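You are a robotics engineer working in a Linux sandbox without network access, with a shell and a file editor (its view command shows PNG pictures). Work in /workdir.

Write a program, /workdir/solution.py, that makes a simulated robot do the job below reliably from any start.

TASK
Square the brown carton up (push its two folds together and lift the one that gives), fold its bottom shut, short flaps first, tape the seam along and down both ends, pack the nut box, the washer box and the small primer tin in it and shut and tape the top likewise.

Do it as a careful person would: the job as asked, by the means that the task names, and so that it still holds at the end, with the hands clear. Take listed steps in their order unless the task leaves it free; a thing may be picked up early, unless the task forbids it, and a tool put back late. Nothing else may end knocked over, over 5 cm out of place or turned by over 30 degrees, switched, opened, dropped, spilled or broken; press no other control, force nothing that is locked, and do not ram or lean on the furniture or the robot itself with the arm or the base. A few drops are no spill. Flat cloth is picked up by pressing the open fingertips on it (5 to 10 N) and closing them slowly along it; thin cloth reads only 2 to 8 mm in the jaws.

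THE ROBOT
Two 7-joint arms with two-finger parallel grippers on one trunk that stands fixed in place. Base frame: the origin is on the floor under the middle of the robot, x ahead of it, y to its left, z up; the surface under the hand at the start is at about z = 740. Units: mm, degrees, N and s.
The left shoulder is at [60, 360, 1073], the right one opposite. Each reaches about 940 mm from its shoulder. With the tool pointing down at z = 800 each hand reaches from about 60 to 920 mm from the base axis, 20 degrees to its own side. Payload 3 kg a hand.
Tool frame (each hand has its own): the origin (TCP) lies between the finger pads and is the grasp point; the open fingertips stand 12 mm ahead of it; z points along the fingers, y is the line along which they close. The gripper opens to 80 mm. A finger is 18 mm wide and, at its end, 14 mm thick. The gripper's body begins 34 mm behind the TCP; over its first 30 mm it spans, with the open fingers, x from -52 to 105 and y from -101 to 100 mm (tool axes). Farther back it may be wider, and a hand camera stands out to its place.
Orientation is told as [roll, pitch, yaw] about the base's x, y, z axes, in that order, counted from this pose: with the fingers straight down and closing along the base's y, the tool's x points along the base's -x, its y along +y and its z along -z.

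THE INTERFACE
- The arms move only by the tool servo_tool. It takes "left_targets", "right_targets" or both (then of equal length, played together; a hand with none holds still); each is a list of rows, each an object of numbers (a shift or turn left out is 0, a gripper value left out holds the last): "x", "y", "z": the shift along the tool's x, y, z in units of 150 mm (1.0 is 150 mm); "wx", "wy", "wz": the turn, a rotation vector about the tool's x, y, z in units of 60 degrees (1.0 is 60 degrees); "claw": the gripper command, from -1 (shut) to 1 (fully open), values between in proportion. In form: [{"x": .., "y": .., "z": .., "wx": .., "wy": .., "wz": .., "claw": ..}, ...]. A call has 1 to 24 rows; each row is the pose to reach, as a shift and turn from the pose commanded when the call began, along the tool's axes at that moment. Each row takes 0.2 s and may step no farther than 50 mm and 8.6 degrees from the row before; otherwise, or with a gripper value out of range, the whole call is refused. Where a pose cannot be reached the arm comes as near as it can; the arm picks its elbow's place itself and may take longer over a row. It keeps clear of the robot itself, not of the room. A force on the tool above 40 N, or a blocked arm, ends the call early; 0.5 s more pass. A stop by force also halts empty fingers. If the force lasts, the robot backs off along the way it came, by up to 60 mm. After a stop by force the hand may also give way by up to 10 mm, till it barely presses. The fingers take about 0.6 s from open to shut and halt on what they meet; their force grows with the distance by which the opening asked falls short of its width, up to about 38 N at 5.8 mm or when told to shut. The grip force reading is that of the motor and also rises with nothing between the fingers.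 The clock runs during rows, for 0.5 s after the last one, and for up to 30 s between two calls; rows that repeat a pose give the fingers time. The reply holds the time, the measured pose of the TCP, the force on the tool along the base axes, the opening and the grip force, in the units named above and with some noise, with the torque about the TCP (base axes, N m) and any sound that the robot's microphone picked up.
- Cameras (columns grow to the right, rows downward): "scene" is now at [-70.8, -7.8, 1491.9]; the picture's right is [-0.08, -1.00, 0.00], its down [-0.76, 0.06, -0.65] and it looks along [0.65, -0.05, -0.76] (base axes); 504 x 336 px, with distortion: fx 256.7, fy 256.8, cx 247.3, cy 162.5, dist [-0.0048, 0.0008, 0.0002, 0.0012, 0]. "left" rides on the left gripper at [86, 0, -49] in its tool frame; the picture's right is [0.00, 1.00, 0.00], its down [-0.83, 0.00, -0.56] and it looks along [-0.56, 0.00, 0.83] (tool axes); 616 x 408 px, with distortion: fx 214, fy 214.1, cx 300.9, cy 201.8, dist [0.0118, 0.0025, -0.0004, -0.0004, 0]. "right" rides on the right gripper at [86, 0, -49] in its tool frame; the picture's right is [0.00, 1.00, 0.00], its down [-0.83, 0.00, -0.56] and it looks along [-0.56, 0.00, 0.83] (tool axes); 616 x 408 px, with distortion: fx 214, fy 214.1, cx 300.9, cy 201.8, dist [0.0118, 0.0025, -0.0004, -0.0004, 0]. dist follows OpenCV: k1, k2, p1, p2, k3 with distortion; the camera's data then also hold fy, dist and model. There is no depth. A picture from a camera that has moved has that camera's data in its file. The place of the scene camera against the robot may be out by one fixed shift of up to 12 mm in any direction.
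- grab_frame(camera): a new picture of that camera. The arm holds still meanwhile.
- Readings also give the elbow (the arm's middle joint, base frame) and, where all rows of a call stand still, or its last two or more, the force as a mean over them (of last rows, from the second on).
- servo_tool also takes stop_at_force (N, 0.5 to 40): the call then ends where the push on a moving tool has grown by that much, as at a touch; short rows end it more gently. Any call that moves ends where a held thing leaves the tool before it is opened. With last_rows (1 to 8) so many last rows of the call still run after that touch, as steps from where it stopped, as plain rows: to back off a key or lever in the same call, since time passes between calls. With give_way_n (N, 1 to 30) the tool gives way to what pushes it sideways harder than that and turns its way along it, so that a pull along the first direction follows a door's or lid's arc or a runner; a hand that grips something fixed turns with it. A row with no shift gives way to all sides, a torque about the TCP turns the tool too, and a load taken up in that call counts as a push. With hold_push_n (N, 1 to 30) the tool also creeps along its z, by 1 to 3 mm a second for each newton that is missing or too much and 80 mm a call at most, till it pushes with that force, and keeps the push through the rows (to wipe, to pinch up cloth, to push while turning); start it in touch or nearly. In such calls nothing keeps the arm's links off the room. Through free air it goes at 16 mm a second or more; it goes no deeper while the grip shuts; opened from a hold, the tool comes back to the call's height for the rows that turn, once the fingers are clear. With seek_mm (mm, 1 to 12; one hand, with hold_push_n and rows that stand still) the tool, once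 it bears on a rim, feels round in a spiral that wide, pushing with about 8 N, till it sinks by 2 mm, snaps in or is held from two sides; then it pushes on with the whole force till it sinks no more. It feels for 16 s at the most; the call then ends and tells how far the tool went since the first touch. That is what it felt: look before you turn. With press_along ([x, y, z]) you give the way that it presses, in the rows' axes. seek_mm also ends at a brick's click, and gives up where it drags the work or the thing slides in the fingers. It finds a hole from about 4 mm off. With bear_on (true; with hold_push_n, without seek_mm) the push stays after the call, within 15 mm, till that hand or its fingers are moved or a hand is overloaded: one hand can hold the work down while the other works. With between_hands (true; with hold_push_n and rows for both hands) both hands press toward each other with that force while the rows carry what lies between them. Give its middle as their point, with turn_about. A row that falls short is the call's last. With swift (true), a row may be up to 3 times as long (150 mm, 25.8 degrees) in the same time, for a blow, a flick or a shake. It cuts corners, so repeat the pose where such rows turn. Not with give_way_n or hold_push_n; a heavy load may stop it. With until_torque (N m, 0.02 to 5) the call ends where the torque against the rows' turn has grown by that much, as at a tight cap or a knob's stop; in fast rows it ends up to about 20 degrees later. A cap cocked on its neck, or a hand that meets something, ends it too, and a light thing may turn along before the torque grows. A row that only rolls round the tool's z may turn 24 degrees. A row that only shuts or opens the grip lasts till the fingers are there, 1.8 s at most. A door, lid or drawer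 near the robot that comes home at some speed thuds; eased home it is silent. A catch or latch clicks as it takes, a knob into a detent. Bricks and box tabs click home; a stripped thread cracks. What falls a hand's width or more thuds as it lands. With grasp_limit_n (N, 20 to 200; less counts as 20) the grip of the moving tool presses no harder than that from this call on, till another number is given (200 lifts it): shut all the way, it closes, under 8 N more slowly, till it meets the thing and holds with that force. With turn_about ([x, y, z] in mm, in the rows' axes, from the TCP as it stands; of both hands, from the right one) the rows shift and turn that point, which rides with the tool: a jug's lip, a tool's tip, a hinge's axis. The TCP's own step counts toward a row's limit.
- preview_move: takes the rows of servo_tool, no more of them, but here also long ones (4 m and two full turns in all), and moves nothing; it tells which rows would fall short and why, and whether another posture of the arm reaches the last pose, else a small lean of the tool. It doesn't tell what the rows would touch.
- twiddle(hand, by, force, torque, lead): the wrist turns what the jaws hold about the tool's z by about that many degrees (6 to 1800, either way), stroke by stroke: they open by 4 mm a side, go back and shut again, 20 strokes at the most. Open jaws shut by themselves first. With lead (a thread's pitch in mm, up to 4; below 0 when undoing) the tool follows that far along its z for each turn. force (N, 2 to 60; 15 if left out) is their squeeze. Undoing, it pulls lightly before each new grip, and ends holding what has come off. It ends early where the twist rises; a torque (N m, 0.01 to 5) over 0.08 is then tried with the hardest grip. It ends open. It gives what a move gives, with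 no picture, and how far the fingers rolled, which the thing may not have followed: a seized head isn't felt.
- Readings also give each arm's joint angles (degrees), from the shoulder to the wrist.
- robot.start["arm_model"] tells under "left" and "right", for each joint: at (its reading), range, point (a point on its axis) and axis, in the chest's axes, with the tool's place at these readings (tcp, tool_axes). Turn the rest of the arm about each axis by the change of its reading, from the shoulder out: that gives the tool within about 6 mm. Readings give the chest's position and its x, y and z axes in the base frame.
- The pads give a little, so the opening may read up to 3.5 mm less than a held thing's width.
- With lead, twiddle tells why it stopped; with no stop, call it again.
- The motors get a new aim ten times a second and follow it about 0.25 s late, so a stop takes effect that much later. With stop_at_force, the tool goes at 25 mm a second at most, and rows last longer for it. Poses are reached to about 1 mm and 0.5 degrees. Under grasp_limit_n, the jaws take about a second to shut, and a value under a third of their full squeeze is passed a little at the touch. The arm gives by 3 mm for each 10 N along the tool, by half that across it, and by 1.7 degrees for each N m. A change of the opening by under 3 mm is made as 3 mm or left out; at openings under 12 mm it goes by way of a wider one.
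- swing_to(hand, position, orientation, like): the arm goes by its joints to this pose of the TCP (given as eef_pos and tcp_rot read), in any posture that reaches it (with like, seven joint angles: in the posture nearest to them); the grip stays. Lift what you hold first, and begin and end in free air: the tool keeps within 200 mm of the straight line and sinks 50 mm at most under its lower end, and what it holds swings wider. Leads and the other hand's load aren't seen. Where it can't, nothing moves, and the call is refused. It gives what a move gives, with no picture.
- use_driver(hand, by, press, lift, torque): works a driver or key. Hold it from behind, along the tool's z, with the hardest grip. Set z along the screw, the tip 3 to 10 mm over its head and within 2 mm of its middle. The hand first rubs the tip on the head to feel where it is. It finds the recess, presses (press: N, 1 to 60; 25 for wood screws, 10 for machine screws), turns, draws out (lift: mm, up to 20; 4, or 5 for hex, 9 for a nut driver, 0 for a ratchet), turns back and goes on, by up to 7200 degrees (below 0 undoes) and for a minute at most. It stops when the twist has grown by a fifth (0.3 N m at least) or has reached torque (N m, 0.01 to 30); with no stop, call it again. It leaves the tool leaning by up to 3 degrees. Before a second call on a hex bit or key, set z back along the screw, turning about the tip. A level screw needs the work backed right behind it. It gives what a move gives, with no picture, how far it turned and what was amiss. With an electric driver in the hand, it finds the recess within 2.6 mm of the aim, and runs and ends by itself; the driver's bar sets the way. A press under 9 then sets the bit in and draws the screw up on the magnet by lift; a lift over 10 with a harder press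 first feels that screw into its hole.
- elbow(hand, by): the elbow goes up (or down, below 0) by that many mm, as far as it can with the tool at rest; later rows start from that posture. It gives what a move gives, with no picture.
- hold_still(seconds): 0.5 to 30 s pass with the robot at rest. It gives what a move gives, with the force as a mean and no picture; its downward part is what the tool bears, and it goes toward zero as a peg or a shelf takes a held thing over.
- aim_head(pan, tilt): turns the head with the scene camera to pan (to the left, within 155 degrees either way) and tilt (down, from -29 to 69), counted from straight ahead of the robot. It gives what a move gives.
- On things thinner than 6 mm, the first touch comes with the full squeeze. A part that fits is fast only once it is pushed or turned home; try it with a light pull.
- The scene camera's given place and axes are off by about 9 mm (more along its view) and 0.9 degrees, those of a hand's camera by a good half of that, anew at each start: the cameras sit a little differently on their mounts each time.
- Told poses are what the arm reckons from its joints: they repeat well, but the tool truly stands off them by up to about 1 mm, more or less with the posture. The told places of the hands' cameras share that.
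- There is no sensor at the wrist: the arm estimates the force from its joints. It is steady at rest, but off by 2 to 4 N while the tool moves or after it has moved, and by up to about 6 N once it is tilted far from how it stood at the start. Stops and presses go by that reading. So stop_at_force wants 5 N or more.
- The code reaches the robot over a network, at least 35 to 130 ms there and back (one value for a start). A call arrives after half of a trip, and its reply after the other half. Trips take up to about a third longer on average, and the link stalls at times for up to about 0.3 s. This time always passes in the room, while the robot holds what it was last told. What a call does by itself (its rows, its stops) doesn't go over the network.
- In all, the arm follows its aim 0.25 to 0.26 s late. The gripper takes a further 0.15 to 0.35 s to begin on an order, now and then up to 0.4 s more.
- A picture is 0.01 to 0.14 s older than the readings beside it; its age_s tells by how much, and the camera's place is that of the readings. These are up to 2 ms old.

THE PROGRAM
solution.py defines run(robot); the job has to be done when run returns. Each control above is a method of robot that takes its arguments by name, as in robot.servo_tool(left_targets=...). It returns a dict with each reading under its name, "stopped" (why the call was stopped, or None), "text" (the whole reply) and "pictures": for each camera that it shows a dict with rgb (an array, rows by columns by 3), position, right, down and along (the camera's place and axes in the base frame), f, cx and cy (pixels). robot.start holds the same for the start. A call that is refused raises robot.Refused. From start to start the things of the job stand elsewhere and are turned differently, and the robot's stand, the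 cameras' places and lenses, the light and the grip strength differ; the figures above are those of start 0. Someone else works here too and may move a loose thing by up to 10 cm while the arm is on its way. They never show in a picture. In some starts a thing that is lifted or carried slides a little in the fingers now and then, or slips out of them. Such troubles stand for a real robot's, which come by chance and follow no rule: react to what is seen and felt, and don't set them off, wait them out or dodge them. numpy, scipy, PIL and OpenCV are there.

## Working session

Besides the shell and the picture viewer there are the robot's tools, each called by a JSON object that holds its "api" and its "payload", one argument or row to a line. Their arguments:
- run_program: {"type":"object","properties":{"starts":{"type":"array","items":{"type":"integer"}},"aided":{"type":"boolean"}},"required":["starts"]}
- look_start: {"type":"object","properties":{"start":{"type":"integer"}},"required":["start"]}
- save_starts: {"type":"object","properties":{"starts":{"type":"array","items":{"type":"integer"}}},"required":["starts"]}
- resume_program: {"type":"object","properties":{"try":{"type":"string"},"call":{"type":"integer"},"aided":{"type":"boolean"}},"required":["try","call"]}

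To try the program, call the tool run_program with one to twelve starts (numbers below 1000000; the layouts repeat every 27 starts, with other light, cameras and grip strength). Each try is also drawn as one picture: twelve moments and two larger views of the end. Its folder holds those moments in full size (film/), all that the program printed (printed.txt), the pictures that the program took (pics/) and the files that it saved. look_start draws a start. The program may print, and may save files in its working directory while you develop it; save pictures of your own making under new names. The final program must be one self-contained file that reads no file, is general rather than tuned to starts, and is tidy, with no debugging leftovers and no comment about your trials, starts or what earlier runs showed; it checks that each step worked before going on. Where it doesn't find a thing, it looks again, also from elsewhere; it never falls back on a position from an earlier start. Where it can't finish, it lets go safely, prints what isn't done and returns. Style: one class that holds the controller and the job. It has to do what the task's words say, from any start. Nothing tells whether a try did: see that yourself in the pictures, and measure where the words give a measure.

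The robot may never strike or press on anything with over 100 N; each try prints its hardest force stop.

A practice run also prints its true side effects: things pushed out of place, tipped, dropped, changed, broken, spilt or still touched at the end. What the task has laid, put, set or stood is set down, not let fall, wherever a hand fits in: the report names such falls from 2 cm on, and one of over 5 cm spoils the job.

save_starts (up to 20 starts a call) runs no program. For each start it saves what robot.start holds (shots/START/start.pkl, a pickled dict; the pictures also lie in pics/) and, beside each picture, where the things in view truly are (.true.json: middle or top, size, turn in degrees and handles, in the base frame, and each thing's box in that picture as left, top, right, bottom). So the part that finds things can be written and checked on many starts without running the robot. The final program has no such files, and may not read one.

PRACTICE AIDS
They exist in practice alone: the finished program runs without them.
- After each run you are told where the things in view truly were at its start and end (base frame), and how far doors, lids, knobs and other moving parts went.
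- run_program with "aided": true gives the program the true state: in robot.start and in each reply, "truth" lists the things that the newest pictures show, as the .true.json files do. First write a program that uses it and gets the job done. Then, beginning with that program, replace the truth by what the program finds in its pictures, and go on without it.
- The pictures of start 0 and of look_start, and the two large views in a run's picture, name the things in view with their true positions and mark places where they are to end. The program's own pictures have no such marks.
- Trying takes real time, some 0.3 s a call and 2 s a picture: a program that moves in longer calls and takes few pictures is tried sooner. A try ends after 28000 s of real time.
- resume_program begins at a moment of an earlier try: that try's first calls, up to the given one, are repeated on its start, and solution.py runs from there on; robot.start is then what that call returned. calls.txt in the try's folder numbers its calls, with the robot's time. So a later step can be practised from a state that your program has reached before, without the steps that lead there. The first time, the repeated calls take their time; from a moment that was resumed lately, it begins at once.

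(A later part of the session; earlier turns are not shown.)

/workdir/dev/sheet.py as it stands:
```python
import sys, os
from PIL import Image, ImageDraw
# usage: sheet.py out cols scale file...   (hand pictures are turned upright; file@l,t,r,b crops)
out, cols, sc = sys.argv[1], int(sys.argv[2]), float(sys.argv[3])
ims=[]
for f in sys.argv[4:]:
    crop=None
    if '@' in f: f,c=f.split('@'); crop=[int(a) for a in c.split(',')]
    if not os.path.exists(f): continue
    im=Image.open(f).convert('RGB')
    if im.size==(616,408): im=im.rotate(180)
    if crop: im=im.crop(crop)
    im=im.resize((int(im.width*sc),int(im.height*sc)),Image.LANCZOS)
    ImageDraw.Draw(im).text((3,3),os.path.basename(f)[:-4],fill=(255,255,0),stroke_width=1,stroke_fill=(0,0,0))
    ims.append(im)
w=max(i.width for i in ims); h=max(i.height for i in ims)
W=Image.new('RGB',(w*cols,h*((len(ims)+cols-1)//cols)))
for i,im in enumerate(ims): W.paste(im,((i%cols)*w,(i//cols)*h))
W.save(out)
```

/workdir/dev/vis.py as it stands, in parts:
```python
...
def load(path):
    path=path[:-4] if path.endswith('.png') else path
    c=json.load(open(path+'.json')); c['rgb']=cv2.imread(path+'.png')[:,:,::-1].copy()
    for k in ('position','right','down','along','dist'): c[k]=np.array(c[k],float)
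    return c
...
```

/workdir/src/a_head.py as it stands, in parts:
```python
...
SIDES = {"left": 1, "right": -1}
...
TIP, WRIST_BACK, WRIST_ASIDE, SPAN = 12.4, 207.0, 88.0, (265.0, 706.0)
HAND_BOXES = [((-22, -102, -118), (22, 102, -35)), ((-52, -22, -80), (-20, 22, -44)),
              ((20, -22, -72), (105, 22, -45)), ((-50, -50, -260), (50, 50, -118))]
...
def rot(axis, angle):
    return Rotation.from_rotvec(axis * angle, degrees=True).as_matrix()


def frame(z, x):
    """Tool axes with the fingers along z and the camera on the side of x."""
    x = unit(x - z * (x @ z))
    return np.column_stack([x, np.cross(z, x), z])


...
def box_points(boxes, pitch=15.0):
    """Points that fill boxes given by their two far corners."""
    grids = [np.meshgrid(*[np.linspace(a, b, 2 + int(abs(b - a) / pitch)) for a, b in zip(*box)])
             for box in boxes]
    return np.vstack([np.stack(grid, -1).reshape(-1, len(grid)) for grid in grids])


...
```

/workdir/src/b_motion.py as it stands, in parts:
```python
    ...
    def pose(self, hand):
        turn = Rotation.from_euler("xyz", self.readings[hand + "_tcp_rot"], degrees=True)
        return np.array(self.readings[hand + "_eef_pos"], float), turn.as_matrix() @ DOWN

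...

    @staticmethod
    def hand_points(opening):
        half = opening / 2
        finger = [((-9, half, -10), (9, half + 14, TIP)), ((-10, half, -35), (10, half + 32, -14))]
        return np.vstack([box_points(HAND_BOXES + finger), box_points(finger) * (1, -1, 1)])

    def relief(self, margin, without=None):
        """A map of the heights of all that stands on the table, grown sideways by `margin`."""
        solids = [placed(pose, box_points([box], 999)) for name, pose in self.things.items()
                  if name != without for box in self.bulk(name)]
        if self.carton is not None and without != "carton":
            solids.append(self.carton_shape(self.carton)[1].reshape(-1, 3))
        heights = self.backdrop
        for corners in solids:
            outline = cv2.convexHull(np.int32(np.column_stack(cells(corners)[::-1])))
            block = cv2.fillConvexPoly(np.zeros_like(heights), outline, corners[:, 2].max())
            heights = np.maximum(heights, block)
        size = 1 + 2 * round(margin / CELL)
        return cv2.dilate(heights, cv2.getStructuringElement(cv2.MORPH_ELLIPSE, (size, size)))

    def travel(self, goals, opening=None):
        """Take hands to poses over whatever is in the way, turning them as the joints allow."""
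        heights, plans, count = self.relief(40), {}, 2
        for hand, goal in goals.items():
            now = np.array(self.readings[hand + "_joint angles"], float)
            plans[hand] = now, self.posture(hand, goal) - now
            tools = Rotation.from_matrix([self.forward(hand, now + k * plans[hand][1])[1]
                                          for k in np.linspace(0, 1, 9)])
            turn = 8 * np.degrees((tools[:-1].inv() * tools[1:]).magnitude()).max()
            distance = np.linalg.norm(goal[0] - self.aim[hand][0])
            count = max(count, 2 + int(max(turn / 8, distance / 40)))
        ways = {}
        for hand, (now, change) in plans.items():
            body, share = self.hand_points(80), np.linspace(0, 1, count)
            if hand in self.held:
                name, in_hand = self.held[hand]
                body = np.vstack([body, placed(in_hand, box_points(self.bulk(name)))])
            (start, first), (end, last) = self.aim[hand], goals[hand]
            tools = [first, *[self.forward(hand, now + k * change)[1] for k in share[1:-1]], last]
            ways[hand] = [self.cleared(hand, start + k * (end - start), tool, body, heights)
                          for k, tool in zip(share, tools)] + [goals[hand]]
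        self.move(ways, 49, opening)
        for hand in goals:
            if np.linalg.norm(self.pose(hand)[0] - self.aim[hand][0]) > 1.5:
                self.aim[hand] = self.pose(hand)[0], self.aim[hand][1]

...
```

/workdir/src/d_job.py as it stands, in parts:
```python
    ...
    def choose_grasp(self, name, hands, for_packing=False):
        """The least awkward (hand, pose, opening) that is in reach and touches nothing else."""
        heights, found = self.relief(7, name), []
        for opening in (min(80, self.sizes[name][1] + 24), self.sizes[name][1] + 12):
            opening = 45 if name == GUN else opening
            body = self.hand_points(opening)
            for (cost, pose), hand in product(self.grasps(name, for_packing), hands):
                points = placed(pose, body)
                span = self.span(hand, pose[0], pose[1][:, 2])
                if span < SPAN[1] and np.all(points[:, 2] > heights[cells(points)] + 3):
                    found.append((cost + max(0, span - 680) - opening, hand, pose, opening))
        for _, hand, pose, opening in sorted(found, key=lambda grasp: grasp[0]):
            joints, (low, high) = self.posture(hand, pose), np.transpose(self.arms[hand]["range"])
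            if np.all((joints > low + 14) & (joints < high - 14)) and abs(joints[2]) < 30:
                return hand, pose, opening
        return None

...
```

```bash
cd /workdir; cat dev/base.py dev/lib2.py
```

```text
import warnings; warnings.simplefilter('ignore')
import json, time
import numpy as np
import cv2
from scipy.spatial.transform import Rotation as Rot

R0 = np.diag([-1.0, 1.0, -1.0])
HANDS = ("left", "right")
np.set_printoptions(precision=1, suppress=True, linewidth=200)

def V(*a): return np.array(a, float)
def unit(v): v = np.asarray(v, float); return v / np.linalg.norm(v)
def rot(axis, deg): return Rot.from_rotvec(unit(axis) * np.radians(deg)).as_matrix()
X, Y, Z = np.eye(3)
def frame(z, x=None, y=None):
    z = unit(z)
    if x is not None:
        x = unit(np.asarray(x, float) - z * np.dot(x, z)); y = np.cross(z, x)
    else:
        y = unit(np.asarray(y, float) - z * np.dot(y, z)); x = np.cross(y, z)
    return np.column_stack([x, y, z])
def rpy(r): return Rot.from_euler("xyz", r, degrees=True).as_matrix() @ R0

ARM = {'left': {'at': [10.9, 10.74, 4.7, 116.72, -1.11, 52.64, 16.13], 'range': [[-164.0, 164.0], [-99.0, 99.0], [-164.0, 164.0], [6.0, 174.0], [-164.0, 164.0], [-33.0, 179.0], [-209.0, 119.0]], 'point': [[60.0, 360.0, 0.0], [60.0, 360.0, 0.0], [117.8, 348.9, 310.5], [195.9, 326.9, 295.1], [537.3, 229.5, 127.4], [537.3, 229.5, 127.4], [621.8, 205.0, 20.3]], 'axis': [[0.0, 0.0, -1.0], [0.1891, 0.982, 0.0], [-0.183, 0.0352, -0.9825], [0.2675, 0.9634, -0.0153], [-0.7628, 0.2214, 0.6076], [0.2789, 0.9603, 0.0002], [0.0008, -0.0004, 1.0]], 'slides': [False, False, False, False, False, False, False], 'tcp': [621.7, 205.0, -79.7], 'tool_axes': [[-1.0, 0.0011, 0.0008], [0.0011, 1.0, 0.0004], [-0.0008, 0.0004, -1.0]]}, 'right': {'at': [5.58, -24.02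, 4.6, 141.77, 2.13, 62.26, 8.78], 'range': [[-164.0, 164.0], [-99.0, 99.0], [-164.0, 164.0], [6.0, 174.0], [-164.0, 164.0], [-33.0, 179.0], [-209.0, 119.0]], 'point': [[60.0, -360.0, 0.0], [60.0, -360.0, 0.0], [-68.0, -372.5, 288.6], [6.1, -358.6, 322.1], [379.3, -297.8, 215.9], [379.3, -297.8, 215.9], [466.1, -284.3, 108.8]], 'axis': [[0.0, 0.0, 1.0], [-0.0972, 0.9953, 0.0], [-0.4052, -0.0396, 0.9134], [-0.1698, 0.9849, -0.0327], [0.8742, 0.1353, -0.4664], [-0.1528, 0.9883, 0.0002], [-0.0011, 0.0, -1.0]], 'slides': [False, False, False, False, False, False, False], 'tcp': [466.0, -284.3, 8.8], 'tool_axes': [[-1.0, -0.0002, 0.0011], [-0.0002, 1.0, 0.0], [-0.0011, 0.0, -1.0]]}}
class Fault(Exception): pass
class Base:
    strict = True
    mute = ("gun",)
    def __init__(self, robot):
        self.robot = robot
        self.r = robot.start
        self.cmd = {}
        self.truth = {}
        self.note(robot.start)
        self.sync()
    def note(self, r):
        if "left_eef_pos" in r: self.r = r
        if r.get("truth"):
            th = r["truth"]
            if isinstance(th, dict): th = th.get("things", [])
            for t in th: self.truth[t["name"]] = dict(t, t=r.get("time_s"))
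        return r
    def pose(self, h): return np.array(self.r[h + "_eef_pos"], float), rpy(self.r[h + "_tcp_rot"])
    def force(self, h): return np.array(self.r[h + "_contact_force"], float)
    def sync(self, hands=HANDS):
        for h in hands: self.cmd[h] = self.pose(h)
    def show(self, tag="", hands=HANDS):
        r = self.r
        s = f"[{r['time_s']:.1f}] {tag}"
        for h in hands:
            s += f"\n    {h[0]} p{V(*r[h+'_eef_pos'])} e{self.pose(h)[0]-self.cmd[h][0]} r{V(*r[h+'_tcp_rot'])} F{V(*r[h+'_contact_force'])} T{r[h+'_ft_torque']} o{r[h+'_opening']} g{r[h+'_grip_force']} q{[round(a) for a in r[h+'_joint angles']]}"
        known = ("time_s", "left_", "right_", "chest", "head")
        extra = [l for l in r["text"].split("\n") if l.strip() and not l.startswith(known) and "joints allow" not in l and not l.startswith("stopped in row")]
        if r.get("stopped"): s += f"\n    STOPPED {r['stopped'][:110]}"
        if extra: s += "\n    " + " | ".join(extra)[:600]
        print(s)
    def row(self, h, p, R, opening=None):
        p0, Rc = self.cmd[h]
        d = Rc.T @ (p - p0) / 150.0
        w = Rot.from_matrix(Rc.T @ R).as_rotvec(degrees=True) / 60.0
        row = dict(zip(("x", "y", "z", "wx", "wy", "wz"), map(float, [*d, *w])))
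        if opening is not None: row["claw"] = float(np.clip(opening / 40.0 - 1, -1, 1))
        return row
    def move(self, left=None, right=None, step=40.0, turn=7.5, opening=None, **kw):
        """left/right: a pose or a list of poses (p, R); both lists equally long."""
        ways = {h: ([w] if isinstance(w, tuple) else list(w)) for h, w in (("left", left), ("right", right)) if w is not None}
        n = max(len(w) for w in ways.values())
        fine = {h: [] for h in ways}
        last = {h: self.cmd[h] for h in ways}
        for i in range(n):
            k = 1; seg = {}
            for h, w in ways.items():
                p, R = w[min(i, len(w) - 1)]
                p = last[h][0] if p is None else np.asarray(p, float)
                R = last[h][1] if R is None else R
                rv = Rot.from_matrix(last[h][1].T @ R).as_rotvec()
                k = max(k, int(np.ceil(np.linalg.norm(p - last[h][0]) / step - 1e-6)), int(np.ceil(np.degrees(np.linalg.norm(rv)) / turn - 1e-6)))
                seg[h] = (p, R, rv)
            for h, (p, R, rv) in seg.items():
                for j in range(1, k + 1):
                    fine[h].append((last[h][0] + (p - last[h][0]) * j / k, last[h][1] @ Rot.from_rotvec(rv * j / k).as_matrix()))
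                last[h] = (p, R)
        total = len(next(iter(fine.values())))
        for a in range(0, total, 24):
            args = {}
            for h in fine:
                o = opening.get(h) if isinstance(opening, dict) else opening
                args[h + "_targets"] = [self.row(h, p, R, o) for p, R in fine[h][a:a + 24]]
            r = self.note(self.robot.servo_tool(**args, **kw))
            if self.strict and ("out of reach" in r["text"] or (r["stopped"] and "stop_at_force" not in kw)):
                self.show("FAULT"); self.state("fault", ("scene", "left", "right"), True); raise Fault()
            if r["stopped"] or "out of reach" in r["text"] or any(k in kw for k in ("give_way_n", "hold_push_n")):
                self.sync(list(fine))
                if r["stopped"]: return r
            else:
                for h in fine: self.cmd[h] = fine[h][a:a + 24][-1]
        return r
    def go(self, h, p=None, R=None, **kw): return self.move(**{h: (p, R)}, **kw)
    def grip(self, h, opening, **kw): return self.move(**{h: [self.cmd[h]] * 2}, opening=opening, **kw)
    def swing(self, h, p, R, like=None):
        o = Rot.from_matrix(R @ R0.T).as_euler("xyz", degrees=True)
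        kw = {} if like is None else dict(like=[float(a) for a in like])
        r = self.note(self.robot.swing_to(hand=h, position=[float(a) for a in p], orientation=[float(a) for a in o], **kw))
        self.sync([h]); return r
    def snap(self, cam, name=None):
        r = self.note(self.robot.grab_frame(camera=cam))
        pic = r["pictures"][cam]
        if name:
            cv2.imwrite(name + ".png", pic["rgb"][:, :, ::-1])
            json.dump({k: np.asarray(v).tolist() for k, v in pic.items() if k != "rgb"} | {"truth": r.get("truth")}, open(name + ".json", "w"))
        return pic
    def cam_pose(self, at, target, xhint):
        """Tool pose that puts the hand camera at `at`, looking at `target`."""
        along = unit(np.asarray(target, float) - at)
        C = frame(along, x=xhint)
        R = C @ rot(Y, 34.1)
        return np.asarray(at, float) - R @ V(86, 0, -49), R
    def state(self, tag="", cams=("scene",), save=False):
        seen = {}
        for cam in cams:
            r = self.robot.grab_frame(camera=cam); self.note(r)
            for t in r.get("truth") or []: seen[t["name"]] = t
            if save:
                pic = r["pictures"][cam]; name = tag.replace(" ", "_") + "_" + cam[0]
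                cv2.imwrite(name + ".png", pic["rgb"][:, :, ::-1])
                json.dump({k: np.asarray(v).tolist() for k, v in pic.items() if k != "rgb"} | {"truth": r.get("truth")}, open(name + ".json", "w"))
        ang = " ".join(f"{''.join(w[0] for w in k.split()[2:4]).upper()}={t['now']:.0f}" for k, t in sorted(seen.items(), key=lambda a: a[0].split()[::-1]) if "now" in t)
        oth = " ".join(f"{k.split()[-1]}:{[int(a) for a in t.get('centre', t.get('top'))]} y{t.get('yaw')} t{t.get('tilt')}" for k, t in seen.items() if "now" not in t and not any(w in k for w in ("box", "tin", "leaflet", *self.mute)))
        print(f"   TRUE {tag}: {ang} | {oth}")
        return seen
    def fk(self, h, q):
        m = ARM[h]; R = np.eye(3); t = V(0, 0, 1073); pts = []; ax = []
        for a, p, th in zip(np.array(m["axis"]), np.array(m["point"]), np.radians(q - np.array(m["at"]))):
            pts.append(R @ p + t); ax.append(R @ a)
            Ri = cv2.Rodrigues(a * th)[0]
            t = R @ (p - Ri @ p) + t; R = R @ Ri
        return R @ V(*m["tcp"]) + t, R @ np.array(m["tool_axes"]).T, np.array(pts), np.array(ax)
    def ik(self, h, p, R):
        lo, hi = np.array(ARM[h]["range"]).T; mid, half = (lo + hi) / 2, (hi - lo) / 2
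        w = p - 210 * R[:, 2] - ARM[h]["point"][0]; best = None
        for q5 in (0, 110, -110):
            sign = ARM[h]["axis"][0][2]
            q = V(sign * np.degrees(np.arctan2(w[1], w[0])), 20, 0, 110, q5, 70, -45)
            T = self.fk(h, q)[1]
            x = Rot.align_vectors(T[:, 2], R[:, 2])[0].apply(R[:, 0])
            q[6] = np.clip(q[6] + sign * np.degrees(np.arctan2(x @ T[:, 1], x @ T[:, 0])), lo[6], hi[6])
            for k in range(60):
                P, T, pts, ax = self.fk(h, q)
                e = np.r_[(p - P) / 300, cv2.Rodrigues(R @ T.T)[0].ravel()]
                J = np.vstack([np.cross(ax, P - pts).T / 300, ax.T])
                Ji = J.T @ np.linalg.inv(J @ J.T + 1e-3 * np.eye(6))
                s = (q - mid) / half
                g = -0.25 * (s ** 5 + V(0, 0, 0.25, 0, 0, 0, 0) * s) * (k < 50)
                d = Ji @ e + g - Ji @ J @ g
                q = np.clip(q + np.degrees(d) * min(1, 0.25 / (np.abs(d).max() + 1e-9)), lo, hi)
            cost = 100 * np.linalg.norm(e) + np.sum(s ** 6) + 0.75 * s[2] ** 2
            if best is None or cost < best[0]: best = cost, q
        return best[1]
    top = V(600, -220, 930)
    def reach(self, h, pose):
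        q0, q1 = V(*self.r[h + "_joint angles"]), self.ik(h, *pose)
        if np.linalg.norm(self.fk(h, q1)[0] - pose[0]) > 3: print("UNREACHABLE", h, pose[0], q1)
        p0 = self.cmd[h][0]; ts = np.linspace(0, 1, 11)
        Rs = [self.cmd[h][1]] + [self.fk(h, q0 + t * (q1 - q0))[1] for t in ts[1:-1]] + [pose[1]]
        Rs = [Rot.from_matrix(R).as_matrix() for R in Rs]
        ps = p0 + ts[:, None] * (pose[0] - p0)
        for p, R in zip(ps, Rs):
            pts = p + BODY @ R.T
            near = np.linalg.norm(pts[:, :2] - self.top[:2], axis=1)
            p[2] += max(0, np.max(np.interp(near, [190, 260], [self.top[2] + 25, 820]) - pts[:, 2]))
        r = self.move(**{h: list(zip(ps, Rs)) + [pose]}, step=49, turn=8.5)
        if np.abs(q1 - r[h + "_joint angles"]).max() > 30: print("posture", h, q1, r[h + "_joint angles"])
        return r
BODY = np.array([(x, s * y, z) for s in (-1, 1) for x, y, z in [(9, 54, 12.4), (-9, 54, 12.4), (25, 102, -35), (-25, 102, -35), (30, 102, -118), (-30, 102, -118), (-52, 20, -44), (105, 22, -45), (105, 22, -72), (50, 50, -260), (-50, 50, -260)]])
def cs(a): return np.cos(np.radians(a)), np.sin(np.radians(a))
def line(b, tag, cams=("scene",), save=True, q=False):
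    r = b.r
    print(f"[{r['time_s']:.0f}] {tag} FL{b.force('left')} FR{b.force('right')}", f"qL{[round(a) for a in r['left_joint angles']]} qR{[round(a) for a in r['right_joint angles']]}" if q else "",
          *[l[:110] for l in r["text"].split("\n") if l.strip() and not l.startswith(("time_s", "left_", "right_", "chest", "head", "stops so")) and "joints allow" not in l])
    if cams: return b.state(tag, cams, save)
def open_tube(b, over=150):
    C = b.truth["brown carton"]; c = V(*C["centre"]); c[2] = 740
    u = rot(Z, C["yaw"]) @ X; n = rot(Z, C["yaw"]) @ Y
    RL = frame(-Z, x=-u); RR = frame(-Z, x=-n)
    def poses(a, sq=None, lift=0):
        c_, s = cs(a)
        base = c + np.interp(a, [20, 60], [0, 50]) * u + 3.3 * Z
        if sq is None: sq = np.interp(a, [2, 7, 15, 35], [11, 11, 5, 0])
        Rr = rot(n, np.interp(a, [10, 50, 75, 115], [11, 5, 1.5, -2])) @ RR
        r = 170 - np.interp(a, [15, 35, 80, 92, 110, 130], [0, 3, 3, 4, 4, 1]) + lift
        pr = base + 120 * u + r * (c_ * u + s * Z) - sq * u - np.interp(a, [2, 20], [1.2, 0]) * Z - Rr @ V(0, -40, 12.4)
        Rl = rot(n, -8) @ RL
        if a <= 60: pl = base - 120 * u + (sq - 2.5 * s) * u + np.interp(a, [10, 20], [-1.5, 0.5]) * Z - Rl @ V(-9, 0, 12.4)
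        else: pl = base - 120 * u + 70 * (c_ * u + s * Z) + 3.3 * (c_ * Z - s * u) - Rl @ V(-52, 0, -44)
        return (pl, Rl), (pr, Rr)
    L, R = poses(2, -8)
    b.move(left=[(L[0] + 80 * Z, L[1]), (L[0] + 20 * Z, L[1])], right=[(R[0] + 80 * Z, R[1]), (R[0] + 20 * Z, R[1])], opening=dict(left=50, right=80))
    b.move(left=L, right=R, step=7); line(b, "down", ())
    L, R = poses(2); b.move(left=L, right=R, step=4); line(b, "squeeze", ())
    def to(a0, a):
        P = [poses(x) for x in np.linspace(a0, a, max(3, int(abs(a - a0) / 3)))]
        b.move(left=[p[0] for p in P], right=[p[1] for p in P], step=12); line(b, f"a{a}", ("right",))
    to(2, 20); to(20, 60); to(60, 80); to(80, 92)
    L = b.cmd["left"]
    b.move(left=[(L[0] - 10 * u, L[1]), (L[0] - 20 * u + 50 * Z, L[1]), (L[0] - 220 * u + 150 * Z, L[1])]); line(b, "alone", ("left",))
    b.move(right=[poses(a)[1] for a in np.linspace(92, over, 15)]); line(b, "over", ("left",))
    b.move(right=[poses(a, lift=np.interp(a, [85, 110, 130], [15, 7, 0]))[1] for a in np.linspace(over, 85, 15)])
    b.go("right", b.cmd["right"][0] + 60 * Z); line(b, "rest", ("left", "scene"))
def wall_pose(at, inward, xdir, gam):
    """fingertips on a wall; gam>0 leans the camera toward the wall"""
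    R = frame(inward, x=xdir) @ rot(Y, -gam)
    return at - inward * (11 * cs(gam)[0] + 9 * abs(cs(gam)[1])) + xdir * 11 * cs(gam)[1], R
def stand_up(b, goal, yaw1):
    C = b.truth["brown carton"]; m0 = V(*C["centre"]); m0[2] = 740 + 88.3; yaw0 = C["yaw"]
    def hands(m, yaw, pitch, gap):
        K = rot(Z, yaw) @ rot(X, -pitch); out = {}
        for h, sg in (("left", -1), ("right", 1)):
            p, R = wall_pose(V(sg * (123.3 + gap), 0, 15), -sg * X, cs(40)[0] * Z - cs(40)[1] * Y, 15)
            out[h] = (m + K @ p, K @ R)
        return out
    def path(W, **kw):
        P = [hands(*w) for w in W]
        return b.move(left=[p["left"] for p in P], right=[p["right"] for p in P], **kw)
    path([(m0 + 200 * Z, yaw0, 0, 70), (m0, yaw0, 0, 60)], opening=60); line(b, "beside", ("left",), q=True)
    path([(m0, yaw0, 0, -5)], step=8); line(b, "hold", ("scene",), q=True)
    m1 = np.r_[goal, 740 + 137.3]
    def at(a):
        m = m0 + (m1 - m0) * a / 90; m[2] = 740 + 88.3 * cs(a)[0] + 137.3 * cs(a)[1] + 12
        return m, yaw0 + (yaw1 - yaw0) * a / 90, a, -5
    path([at(a) for a in np.linspace(0, 90, 16)], step=25); line(b, "turned", ("scene",), q=True)
    path([(m1, yaw1, 90, -5), (m1, yaw1, 90, 5), (m1, yaw1, 90, 15)], step=5)
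    path([(m1, yaw1, 90, 60), (m1 + 200 * Z, yaw1, 60, 60)]); line(b, "stood", ("scene", "left", "right"), q=True)
def tip_on(at, normal, R, opening=0.0):
    k = np.clip(-(normal @ R) / 0.12, -1, 1)
    return at - R @ V(9 * k[0], (opening / 2 + 14) * k[1], 12.4), R
def true_carton(b, cams=("scene", "left", "right")):
    t = {}
    for cam in cams:
        t.update({t["name"]: t for t in b.robot.grab_frame(camera=cam)["truth"]})
        if "brown carton" in t and "brown carton back wall" in t:
            return (V(*t["brown carton"]["centre"]) + V(*t["brown carton back wall"]["centre"])) / 2, t["brown carton"]["yaw"]
    print(list(t))
def flap_point(m, out, half, height, a, r):
    c, s = cs(a); N = c * out + s * Z
    return m + half * out + height * Z + r * (c * Z - s * out) + 3.3 * N, N
def turn_carton(b, m0, yaw0, m1, yaw1):
    def P(k, up=0):
        u = rot(Z, yaw0 + (yaw1 - yaw0) * k) @ X; d = np.cross(Z, u)
        return m0 + (m1 - m0) * k - 86.6 * d + (123 + up) * Z, frame(-Z, x=-u)
    u = rot(Z, yaw1) @ X; d = np.cross(Z, u)
    b.reach('left', (V(520, m1[1] + 330, 1040), frame(-Z, x=Y))); b.reach('right', P(0, 90))
    b.move(right=[P(0, 80), P(0, 30), P(0)], opening=60)
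    b.grip("right", 0); b.move(right=[P(k) for k in np.linspace(0, 1, 12)]); b.grip("right", 50); b.move(right=P(1, 70)); line(b, "yawed", ("left",), q=True)
def fold_short(b, m, u, over=128):
    d = np.cross(Z, u)
    def P(sg, a, back=0, up=0):
        R = rot(d, sg * np.interp(a, [0, 20, 50, 70, 95, 125], [0, 10, 28, 38, 38, 32])) @ frame(-Z, x=-d)
        at, N = flap_point(m + 26 * d, sg * u, 120, 47, a, np.interp(a, [40, 60, 90, 125], [72, 58, 50, 42]))
        p, R = tip_on(at, N, R)
        return p + back * sg * u + up * Z, R
    def path(W, **kw): return b.move(left=[P(-1, *w) for w in W], right=[P(1, *w) for w in W], **kw)
    b.reach('left', P(-1, 0, 50, 90)); b.reach('right', P(1, 0, 50, 90))
    path([(0, 30, 70), (0, 30, 0), (0, 8, 0)], opening=0); line(b, "s_pre", ("scene",), q=True)
    for a0, a1 in ((0, 50), (50, 90), (90, over)):
        path([(a,) for a in np.linspace(a0, a1, 9)]); line(b, f"s{a1}", ("scene", "right"), q=True)
    path([(100,), (85,), (70, 4, 10), (60, 8, 40), (60, 20, 110)]); line(b, "s_free", ("scene", "right"))
def fold_long(b, m, u):
    d = np.cross(Z, u)
    def G(a, back=0, up=0):
        K = rot(u, a); c, s = cs(68)
        return m + 85 * d + (50.5 + up) * Z + K @ (-(106 + back) * u + 1.6 * d + 72 * Z), K @ frame(s * u - c * Z, x=Z)
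    def F(a, back=0, up=0):
        R = rot(u, 48) @ frame(-Z, x=d)
        at, N = flap_point(m + 15 * u, -d, 85, 50.5, a, np.interp(a, [0, 30, 55, 90], [80, 62, 56, 56]))
        p, R = tip_on(at, N, R)
        return p - back * d + up * Z, R
    b.reach('left', G(0, 60, 70))
    b.move(left=[G(0, 50), G(0)], opening=36); line(b, "g_pre", ("left",), q=True)
    b.grip("left", 0); line(b, "g", ("left",))
    R = rot(u, 26) @ frame(-Z, x=d)
    def H(h): return tip_on(m + (50.3 + h) * Z, Z, R)
    b.reach('right', H(140)); b.move(right=[H(120), H(55)], opening=80); line(b, "h_pre", ("left",))
    b.move(right=H(-4), step=8); line(b, "h", ("right", "left"), q=True)
    for a0, a1 in ((0, 20), (20, 45)):
        b.move(left=[G(a) for a in np.linspace(a0, a1, 8)]); line(b, f"l{a1}", ("left", "right"), q=True)
    b.move(right=[(H(0)[0] + 30 * Z, R), (H(130)[0], R), F(0, 50, 90), F(0, 30), F(0, 8)], opening=60); line(b, "r_pre", ("left",), q=True)
    for a0, a1 in ((0, 30), (30, 95)):
        b.move(right=[F(a) for a in np.linspace(a0, a1, 10)]); line(b, f"r{a1}", ("left",), q=True)
    b.move(left=[G(a) for a in np.linspace(45, 70, 6)]); line(b, "l70", ("left", "right"), q=True)
    b.move(right=[F(*w) for w in [(75, 0, 3), (60, 0, 6), (45, 10, 10), (45, 60, 80)]])
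    b.move(left=[G(a) for a in np.linspace(70, 35, 6)]); b.grip("left", 36); b.move(left=[G(35, 50), G(20, 60, 80)]); line(b, "l_free", ("scene", "right", "left"))
ROLLER = V(-179.5, -32.5, 0)
def gun_pose(c, T, phi):
    R = frame(np.cross(T, Z), x=cs(phi)[0] * T + cs(phi)[1] * Z)
    return c - R @ ROLLER, R
def take_gun(b):
    b.state("gun"); g = b.truth["red tape gun"]; G = rot(Z, g["yaw"]); h = V(*g["handles"][0]) + G @ V(55, 0, 0)
    b.reach("right", (h + 250 * Z, G @ R0))
    b.move(right=[(h + 60 * Z, G @ R0), (h, G @ R0)], opening=45); b.grip("right", 0)
    b.go("right", h + 250 * Z, step=25); line(b, "gun", ("right",), q=True)
def press_long(b, m, u):
    d = np.cross(Z, u); R = frame(-Z, x=-u)
    def P(h, s=0): return m - 92 * u + s * d + (53.8 + 12.4 + h) * Z, R
    b.reach("left", P(150, 60)); b.move(left=[P(120, 5), P(80, 5)], opening=80)
    b.move(left=P(35), step=10); line(b, "p35", ("left",))
    b.move(left=[P(20), P(-6)], opening=56, step=8); line(b, "p0", ("left",), q=True)
def carton(b, near):
    m, yaw = true_carton(b); yaw = near + (yaw - near + 90) % 180 - 90
    return V(m[0], m[1], 876.5 if m[2] > 840 else 792.5), yaw, rot(Z, yaw) @ X
def flip(b, m0, yaw0, m1, yaw1):
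    def hands(a, gap, up=0):
        K = rot(Z, yaw0 + (yaw1 - yaw0) * a / 180) @ rot(Y, a); m = m0 + (m1 - m0) * a / 180; out = {}
        m[2] = 740 + abs(cs(a)[0]) * 95.4 + abs(cs(a)[1]) * 123.3 + up
        for h, sg in (("left", 1), ("right", -1)):
            p, R = wall_pose(V(0, sg * (88.3 + gap), 24), -sg * Y, -Z, np.interp(a, [0, 90, 180], [-12, 0, 16]))
            out[h] = (m + K @ p, K @ R)
        return out
    def path(W, **kw):
        P = [hands(*w) for w in W]
        return b.move(left=[p["left"] for p in P], right=[p["right"] for p in P], **kw)
    for h, P in hands(0, 50, 120).items(): b.reach(h, P)
    path([(0, 25, 60), (0, 15, 0)], opening=70)
    def ln(tag):
        line(b, tag, ("scene",)); print("   ", *[(Rot.from_matrix(b.cmd[h][1].T @ b.pose(h)[1]).as_rotvec(degrees=True), np.round(b.pose(h)[1].T @ b.r[h + "_ft_torque"], 2).tolist()) for h in HANDS])
    path([(0, -6)], step=8); ln("f_hold")
    path([(0, -6, 12)], step=8); ln("f_lift")
    for a0, a1 in ((0, 45), (45, 90), (90, 135), (135, 180)):
        path([(a, -6, 10) for a in np.linspace(a0, a1, 8)], step=25); ln(f"f{a1}")
    path([(180, -6), (180, 5), (180, 15)], step=5)
    path([(180, 20, 40), (180, 60, 160)]); line(b, "f_done", ("scene", "left", "right"), q=True)
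def pack(b, m, u, only=''):
    d = np.cross(Z, u)
    for name, high, floor, side, off in (("nut box", 38, 3.5, -1, 11), ("washer box", 32, 3.5, 1, 16), ("small primer tin", 40, 41.5, -1, 0)):
        if only not in name: continue
        t = b.truth[name]; c = V(*t["centre"]); c[2] = 740 + high - 4.5
        x1 = -side * d
        if "tin" in name: x = x1
        else: x = rot(Z, t["yaw"]) @ X; x *= np.sign(x @ V(-0.3, 1, 0))
        R = frame(-Z, x=x); R1 = frame(-Z, x=x1); p = c + off * x
        b.reach("left", (p + 100 * Z, R)); b.move(left=[(p + 100 * Z, R)], opening=80); line(b, "k_hov_" + name[:3], ("left",))
        b.move(left=(p, R)); f0 = b.force("left"); b.grip("left", 0, grasp_limit_n=25); line(b, "k_grip_" + name[:3], ("left",)); print(b.r["left_opening"], b.r["left_grip_force"])
        def P(s, z): return V(*(m + side * s * d)[:2], z), R1
        b.move(left=[(V(p[0], p[1], 975), R), P(21, 975)]); line(b, "k_over_" + name[:3], ("left",), q=True); print("weight", b.force("left") - f0)
        b.move(left=[P(21, 935), P(30, 900), P(29, 850)], step=15); line(b, "k_in_" + name[:3], ("left",))
        b.move(left=P(29, max(777, c[2] + floor + 0.5)), step=15); line(b, "k_down_" + name[:3], ("left",), q=True)
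        b.grip("left", 72); b.move(left=[P(27, 860), P(27, 1000)], step=30); s = line(b, "k_out_" + name[:3], ("left",))
        print({k: (v["centre"], v["yaw"], v["tilt"]) for k, v in s.items() if k.endswith(("box", "tin"))})
def tape(b, m, u, held=None):
    d = np.cross(Z, u); T = -u
    def C(s, h, phi, side=0): return gun_pose(m + s * u + side * d + (53.8 + h) * Z, T, phi)
    def ln(tag, cams=()): line(b, tag, cams); p, R = b.pose("right"); r = p + R @ ROLLER - m; print("   roller", V(r @ u, r @ d, r[2] - 53.8), [round(a) for a in b.r["right_joint angles"]])
    if held: h, G = held
    else:
        g = dict(b.truth["red tape gun"]); G = rot(Z, g["yaw"]); h = V(*g["handles"][0]) + G @ V(55, 0, 0)
        b.reach("right", (h + 250 * Z, G @ R0))
        press_long(b, m, u)
        take_gun(b)
    b.move(right=[(V(600, -600, 950), None), C(30, -100, 90, -220), C(60, 30, 90, -150), C(100, 30, 95), C(148, 25, 92), C(146, -55, 95)])
    b.move(right=C(131, -55, 96), step=5); ln("t_touch")
    b.move(right=[C(130, 0, 96)] + [C(123.3 + 7 * cs(a)[0], 7 * cs(a)[1], 96) for a in (30, 60, 90)] + [C(50, 7, 95)], step=10); ln("t_50")
    b.go("left", b.cmd["left"][0] + 40 * Z - 20 * u)
    R = rot(u, -35) @ frame(-Z, x=d)
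    def H(h): return tip_on(m + 50 * u + 62 * d + (53.8 + h) * Z, Z, R)
    b.go("left", b.cmd["left"][0] + 160 * d); b.reach("left", H(40)); b.move(left=H(-9), step=10, opening=76); ln("hold")
    b.move(right=[C(-40, 7, 65), C(-110, 6, 30)], step=15); ln("t_end", ("scene",))
    b.move(right=[C(-121, 6, 25)] + [C(-123.3 - 11.5 * cs(a)[1], -4 + 10 * cs(a)[0], 20) for a in (30, 60, 90)], step=8); ln("t_c2", ("scene",))
    b.move(right=C(-133, -15, 18), step=8); ln("t_15", ("scene",))
    b.move(right=C(-132, -35, 15), step=8); ln("t_35", ("scene",))
    b.move(right=C(-131, -55, 15), step=8); ln("t_down", ("scene",))
    b.move(right=[C(-131, -55, a) for a in (25, 35, 45, 51)], step=15); ln("cut", ("scene",))
    b.move(right=[C(-150, -55, 48), C(-150, 30, 70, -170)])
    b.go("left", b.cmd["left"][0] + 80 * Z)
    b.move(right=[C(-100, -80, 80, -260), (h + 130 * Z, G @ R0)]); b.move(right=[(h + 20 * Z, None)]); b.go("right", h, step=6); b.grip("right", 45); b.go("right", h + 150 * Z); line(b, "gun_back", ("right", "scene"))
```

```bash
cd /workdir; ls runs/052_start7 runs/052_start7/* | head -60; ls runs/047_start7/*.png runs/033_start7/*.png runs/034_start7/*.png | tr '\n' ' '; python3 dev/sheet.py pics/a.png 3 1 shots/0/pics/000_scene.png shots/0/pics/000_left.png shots/0/pics/000_right.png shots/12/pics/000_scene.png shots/12/pics/000_left.png shots/12/pics/000_right.png shots/19/pics/000_scene.png shots/19/pics/000_left.png shots/19/pics/000_right.png
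```

```text
runs/052_start7/calls.txt
runs/052_start7/film.png
runs/052_start7/g_l.json
runs/052_start7/g_l.png
runs/052_start7/g_pre_l.json
runs/052_start7/g_pre_l.png
runs/052_start7/h_l.json
runs/052_start7/h_l.png
runs/052_start7/h_pre_l.json
runs/052_start7/h_pre_l.png
runs/052_start7/h_r.json
runs/052_start7/h_r.png
runs/052_start7/k_down_sma_l.json
runs/052_start7/k_down_sma_l.png
runs/052_start7/k_grip_sma_l.json
runs/052_start7/k_grip_sma_l.png
runs/052_start7/k_hov_sma_l.json
runs/052_start7/k_hov_sma_l.png
runs/052_start7/k_in_sma_l.json
runs/052_start7/k_in_sma_l.png
runs/052_start7/k_out_sma_l.json
runs/052_start7/k_out_sma_l.png
runs/052_start7/k_over_sma_l.json
runs/052_start7/k_over_sma_l.png
runs/052_start7/l20_l.json
runs/052_start7/l20_l.png
runs/052_start7/l20_r.json
runs/052_start7/l20_r.png
runs/052_start7/l45_l.json
runs/052_start7/l45_l.png
runs/052_start7/l45_r.json
runs/052_start7/l45_r.png
runs/052_start7/l70_l.json
runs/052_start7/l70_l.png
runs/052_start7/l70_r.json
runs/052_start7/l70_r.png
runs/052_start7/l_free_l.json
runs/052_start7/l_free_l.png
runs/052_start7/l_free_r.json
runs/052_start7/l_free_r.png
runs/052_start7/l_free_s.json
runs/052_start7/l_free_s.png
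runs/052_start7/printed.txt
runs/052_start7/r30_l.json
runs/052_start7/r30_l.png
runs/052_start7/r95_l.json
runs/052_start7/r95_l.png
runs/052_start7/r_pre_l.json
runs/052_start7/r_pre_l.png
runs/052_start7/s128_r.json
runs/052_start7/s128_r.png
runs/052_start7/s128_s.json
runs/052_start7/s128_s.png
runs/052_start7/s50_r.json
runs/052_start7/s50_r.png
runs/052_start7/s50_s.json
runs/052_start7/s50_s.png
runs/052_start7/s90_r.json
runs/052_start7/s90_r.png
runs/052_start7/s90_s.json
runs/033_start7/a20_r.png runs/033_start7/a60_r.png runs/033_start7/a80_r.png runs/033_start7/a92_r.png runs/033_start7/alone_l.png runs/033_start7/beside_l.png runs/033_start7/fault_l.png runs/033_start7/fault_r.png runs/033_start7/fault_s.png runs/033_start7/film.png runs/033_start7/hold_s.png runs/033_start7/over_l.png runs/033_start7/rest_l.png runs/033_start7/rest_s.png runs/033_start7/survey_l.png runs/033_start7/survey_r.png runs/033_start7/survey_s.png runs/033_start7/turned_s.png runs/034_start7/a20_r.png runs/034_start7/a60_r.png runs/034_start7/a80_r.png runs/034_start7/a92_r.png runs/034_start7/alone_l.png runs/034_start7/beside_l.png runs/034_start7/film.png runs/034_start7/g_l.png runs/034_start7/g_pre_l.png runs/034_start7/gun_r.png runs/034_start7/h_l.png runs/034_start7/h_pre_l.png runs/034_start7/h_r.png runs/034_start7/hold_s.png runs/034_start7/l20_l.png runs/034_start7/l20_r.png runs/034_start7/l45_l.png runs/034_start7/l45_r.png runs/034_start7/l70_l.png runs/034_start7/l70_r.png runs/034_start7/l_free_l.png runs/034_start7/l_free_r.png runs/034_start7/l_free_s.png runs/034_start7/over_l.png runs/034_start7/p0_l.png runs/034_start7/p35_l.png runs/034_start7/r30_l.png runs/034_start7/r95_l.png runs/034_start7/r_pre_l.png runs/034_start7/rest_l.png runs/034_start7/rest_s.png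 runs/034_start7/s128_r.png runs/034_start7/s128_s.png runs/034_start7/s50_r.png runs/034_start7/s50_s.png runs/034_start7/s90_r.png runs/034_start7/s90_s.png runs/034_start7/s_free_r.png runs/034_start7/s_free_s.png runs/034_start7/s_pre_s.png runs/034_start7/stood_l.png runs/034_start7/stood_r.png runs/034_start7/stood_s.png runs/034_start7/survey_l.png runs/034_start7/survey_r.png runs/034_start7/survey_s.png runs/034_start7/turned_s.png runs/034_start7/yawed_l.png runs/047_start7/film.png 
```

View /workdir/pics/a.png

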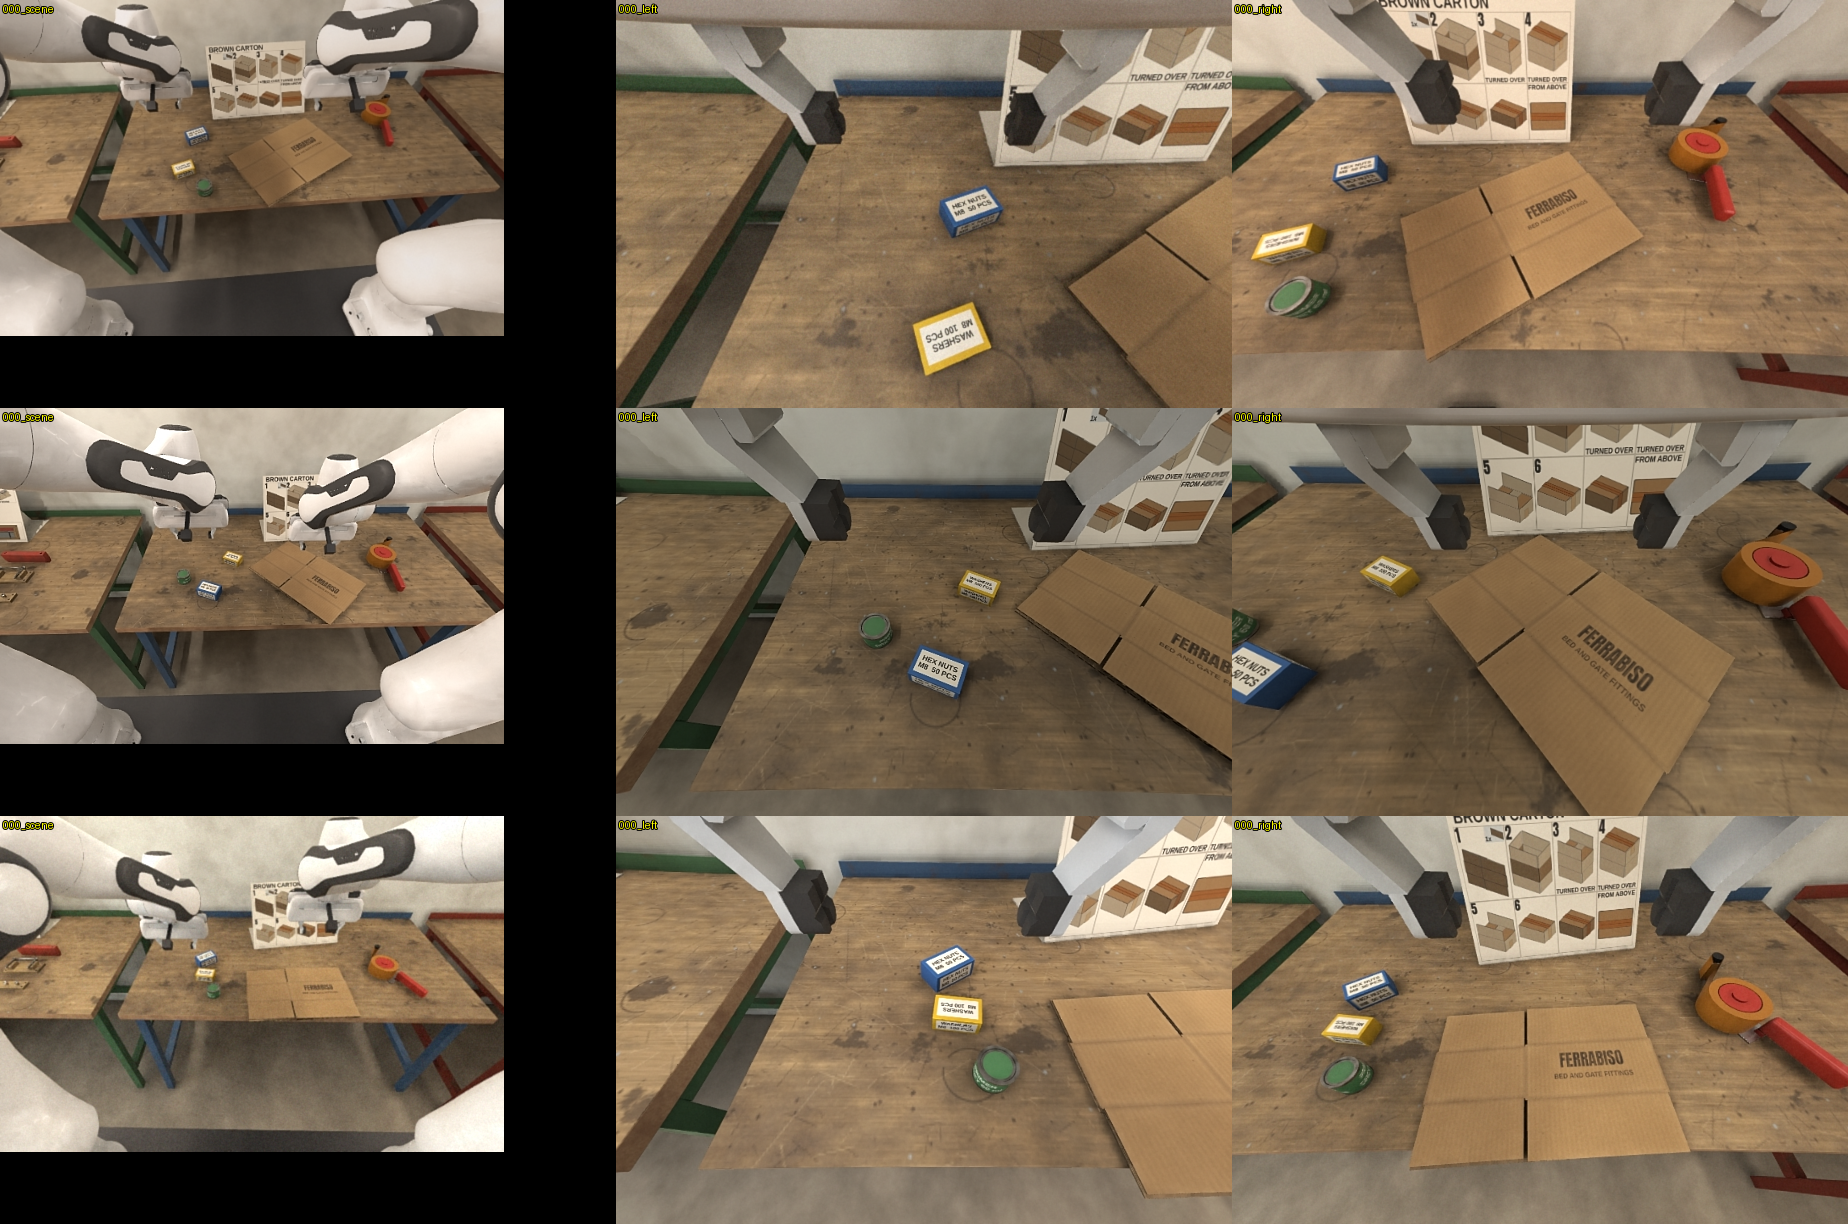

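```bash
cd /workdir; cat shots/0/pics/000_left.json; echo; python3 - <<'E'
import pickle
s=pickle.load(open('shots/0/start.pkl','rb'))
print({k:(v if k not in('pictures','arm_model','text') else '...') for k,v in s.items()})
print({k:(type(v).__name__, v if k!='rgb' else v.shape) for k,v in s['pictures']['left'].items()})
for i in range(27):
    s=pickle.load(open(f'shots/{i}/start.pkl','rb')); print(i,s['left_eef_pos'],s['right_eef_pos'],s['left_tcp_rot'],s['right_tcp_rot']) if i%4==0 else 0
E
python3 - <<'E'
import re
p='/workdir/src/b_motion.py'; s=open(p).read()
old=s[s.index("    @staticmethod\n    def hand_points"):s.index("    def relief")]
new='''    @staticmethod
    def hand_boxes(opening):
        half = opening / 2
        finger = np.array([((-9, half, -10), (9, half + 14, TIP)),
                           ((-10, half, -35), (10, half + 32, -14))])
        return [*HAND_BOXES, *finger, *(finger * (1, -1, 1))]

'''
s=s.replace(old,new).replace("self.hand_points(80)","box_points(self.hand_boxes(80))")
open(p,'w').write(s)
p='/workdir/src/d_job.py'; s=open(p).read()
s=s.replace("self.hand_points(opening)","box_points(self.hand_boxes(opening))")
open(p,'w').write(s)
E
cat > dev/t_survey.py <<'E'

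import pickle
class Trial(CartonPacker):
    def work(self):
        views = []
        for stops in (((330, 90), (-660, 270)), ((110, 90), (-400, 270)), ((20, 235), (-300, 100)), ((200, 250), (-500, 90))):
            self.travel({hand: (np.array([560.0, y, 1020.0]), frame(-Z, rot(Z, heading) @ X)) for hand, (y, heading) in zip(SIDES, stops)}, 80)
            for hand in SIDES:
                r = self.robot.grab_frame(camera=hand)
                views.append(dict(r["pictures"][hand], hand=hand, truth=r.get("truth"), readings={k: v for k, v in self.readings.items() if k != "pictures"}))
            print(self.readings["time_s"], [np.round(self.pose(h)[0] - self.aim[h][0], 1) for h in SIDES])
        pickle.dump(views, open("survey.pkl", "wb"))

def run(robot):
    try:
        Trial(robot).work()
    except Exception:
        import traceback; print(traceback.format_exc()[-900:])
E
cat src/a_head.py src/b_motion.py dev/t_survey.py > solution.py; python3 -c "import solution"
```

```text
{"position": [535.7, 204.3, 1042.9], "right": [0.0011, 1.0, 0.0013], "down": [0.8274, -0.0017, 0.5617], "along": [0.5616, 0.0004, -0.8274], "f": 214.0, "cx": 300.9, "cy": 201.8, "fy": 214.1, "dist": [0.0118, 0.0025, -0.0004, -0.0004, 0], "model": "radial", "age_s": 0.041}
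{'stopped': None, 'text': '...', 'time_s': 0.0, 'left_eef_pos': [621.8, 205.0, 993.3], 'left_tcp_rot': [0.0, 0.0, -0.1], 'left_contact_force': [0.0, 0.0, 0.0], 'left_ft_torque': [0.0, 0.0, 0.0], 'left_opening': 79.9, 'left_grip_force': 0.1, 'left_joint angles': [10.9, 10.7, 4.7, 116.7, -1.1, 52.6, 16.1], 'left_elbow': [196.1, 326.9, 1368.0], 'right_eef_pos': [466.1, -284.2, 1081.9], 'right_tcp_rot': [0.0, 0.1, 0.0], 'right_contact_force': [0.0, 0.0, 0.0], 'right_ft_torque': [0.0, 0.0, 0.0], 'right_opening': 79.9, 'right_grip_force': 0.1, 'right_joint angles': [5.6, -24.0, 4.6, 141.8, 2.1, 62.3, 8.8], 'right_elbow': [6.1, -358.9, 1394.9], 'chest position': [0.1, 0.0, 1073.0], 'chest axes': [[1.0, 0.0, 0.0], [0.0, 1.0, 0.0], [0.0, 0.0, 1.0]], 'head pan, tilt': [-4.8, 49.5], 'pictures': '...', 'arm_model': '...'}
{'position': ('ndarray', array([ 535.7,  204.3, 1042.9])), 'right': ('ndarray', array([0.0011, 1.    , 0.0013])), 'down': ('ndarray', array([ 0.8274, -0.0017,  0.5617])), 'along': ('ndarray', array([ 5.616e-01,  4.000e-04, -8.274e-01])), 'f': ('float', 214.0), 'cx': ('float', 300.9), 'cy': ('float', 201.8), 'fy': ('float', 214.1), 'dist': ('ndarray', array([ 0.0118,  0.0025, -0.0004, -0.0004,  0.    ])), 'model': ('str', 'radial'), 'age_s': ('float', 0.041), 'rgb': ('ndarray', (408, 616, 3))}
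0 [621.8, 205.0, 993.3] [466.1, -284.2, 1081.9] [0.0, 0.0, -0.1] [0.0, 0.1, 0.0]
4 [479.4, 73.8, 1010.0] [418.9, -322.9, 1013.6] [0.0, 0.1, 0.0] [0.0, 0.0, -0.1]
8 [578.4, 187.8, 1085.4] [528.4, -277.7, 1080.6] [0.0, 0.0, 0.0] [0.0, 0.0, -0.1]
12 [505.9, 135.9, 1056.8] [529.3, -249.1, 985.3] [0.0, 0.0, 0.2] [0.0, 0.0, 0.0]
16 [598.4, 121.0, 1037.0] [489.4, -434.4, 1073.8] [0.0, 0.0, 0.0] [0.0, 0.0, 0.2]
20 [549.1, 182.1, 1035.8] [652.7, -229.1, 1031.9] [0.0, 0.0, 0.0] [0.0, 0.0, 0.0]
24 [564.9, 224.7, 1074.4] [606.8, -174.8, 988.3] [0.0, 0.0, 0.0] [0.0, 0.0, 0.0]
```

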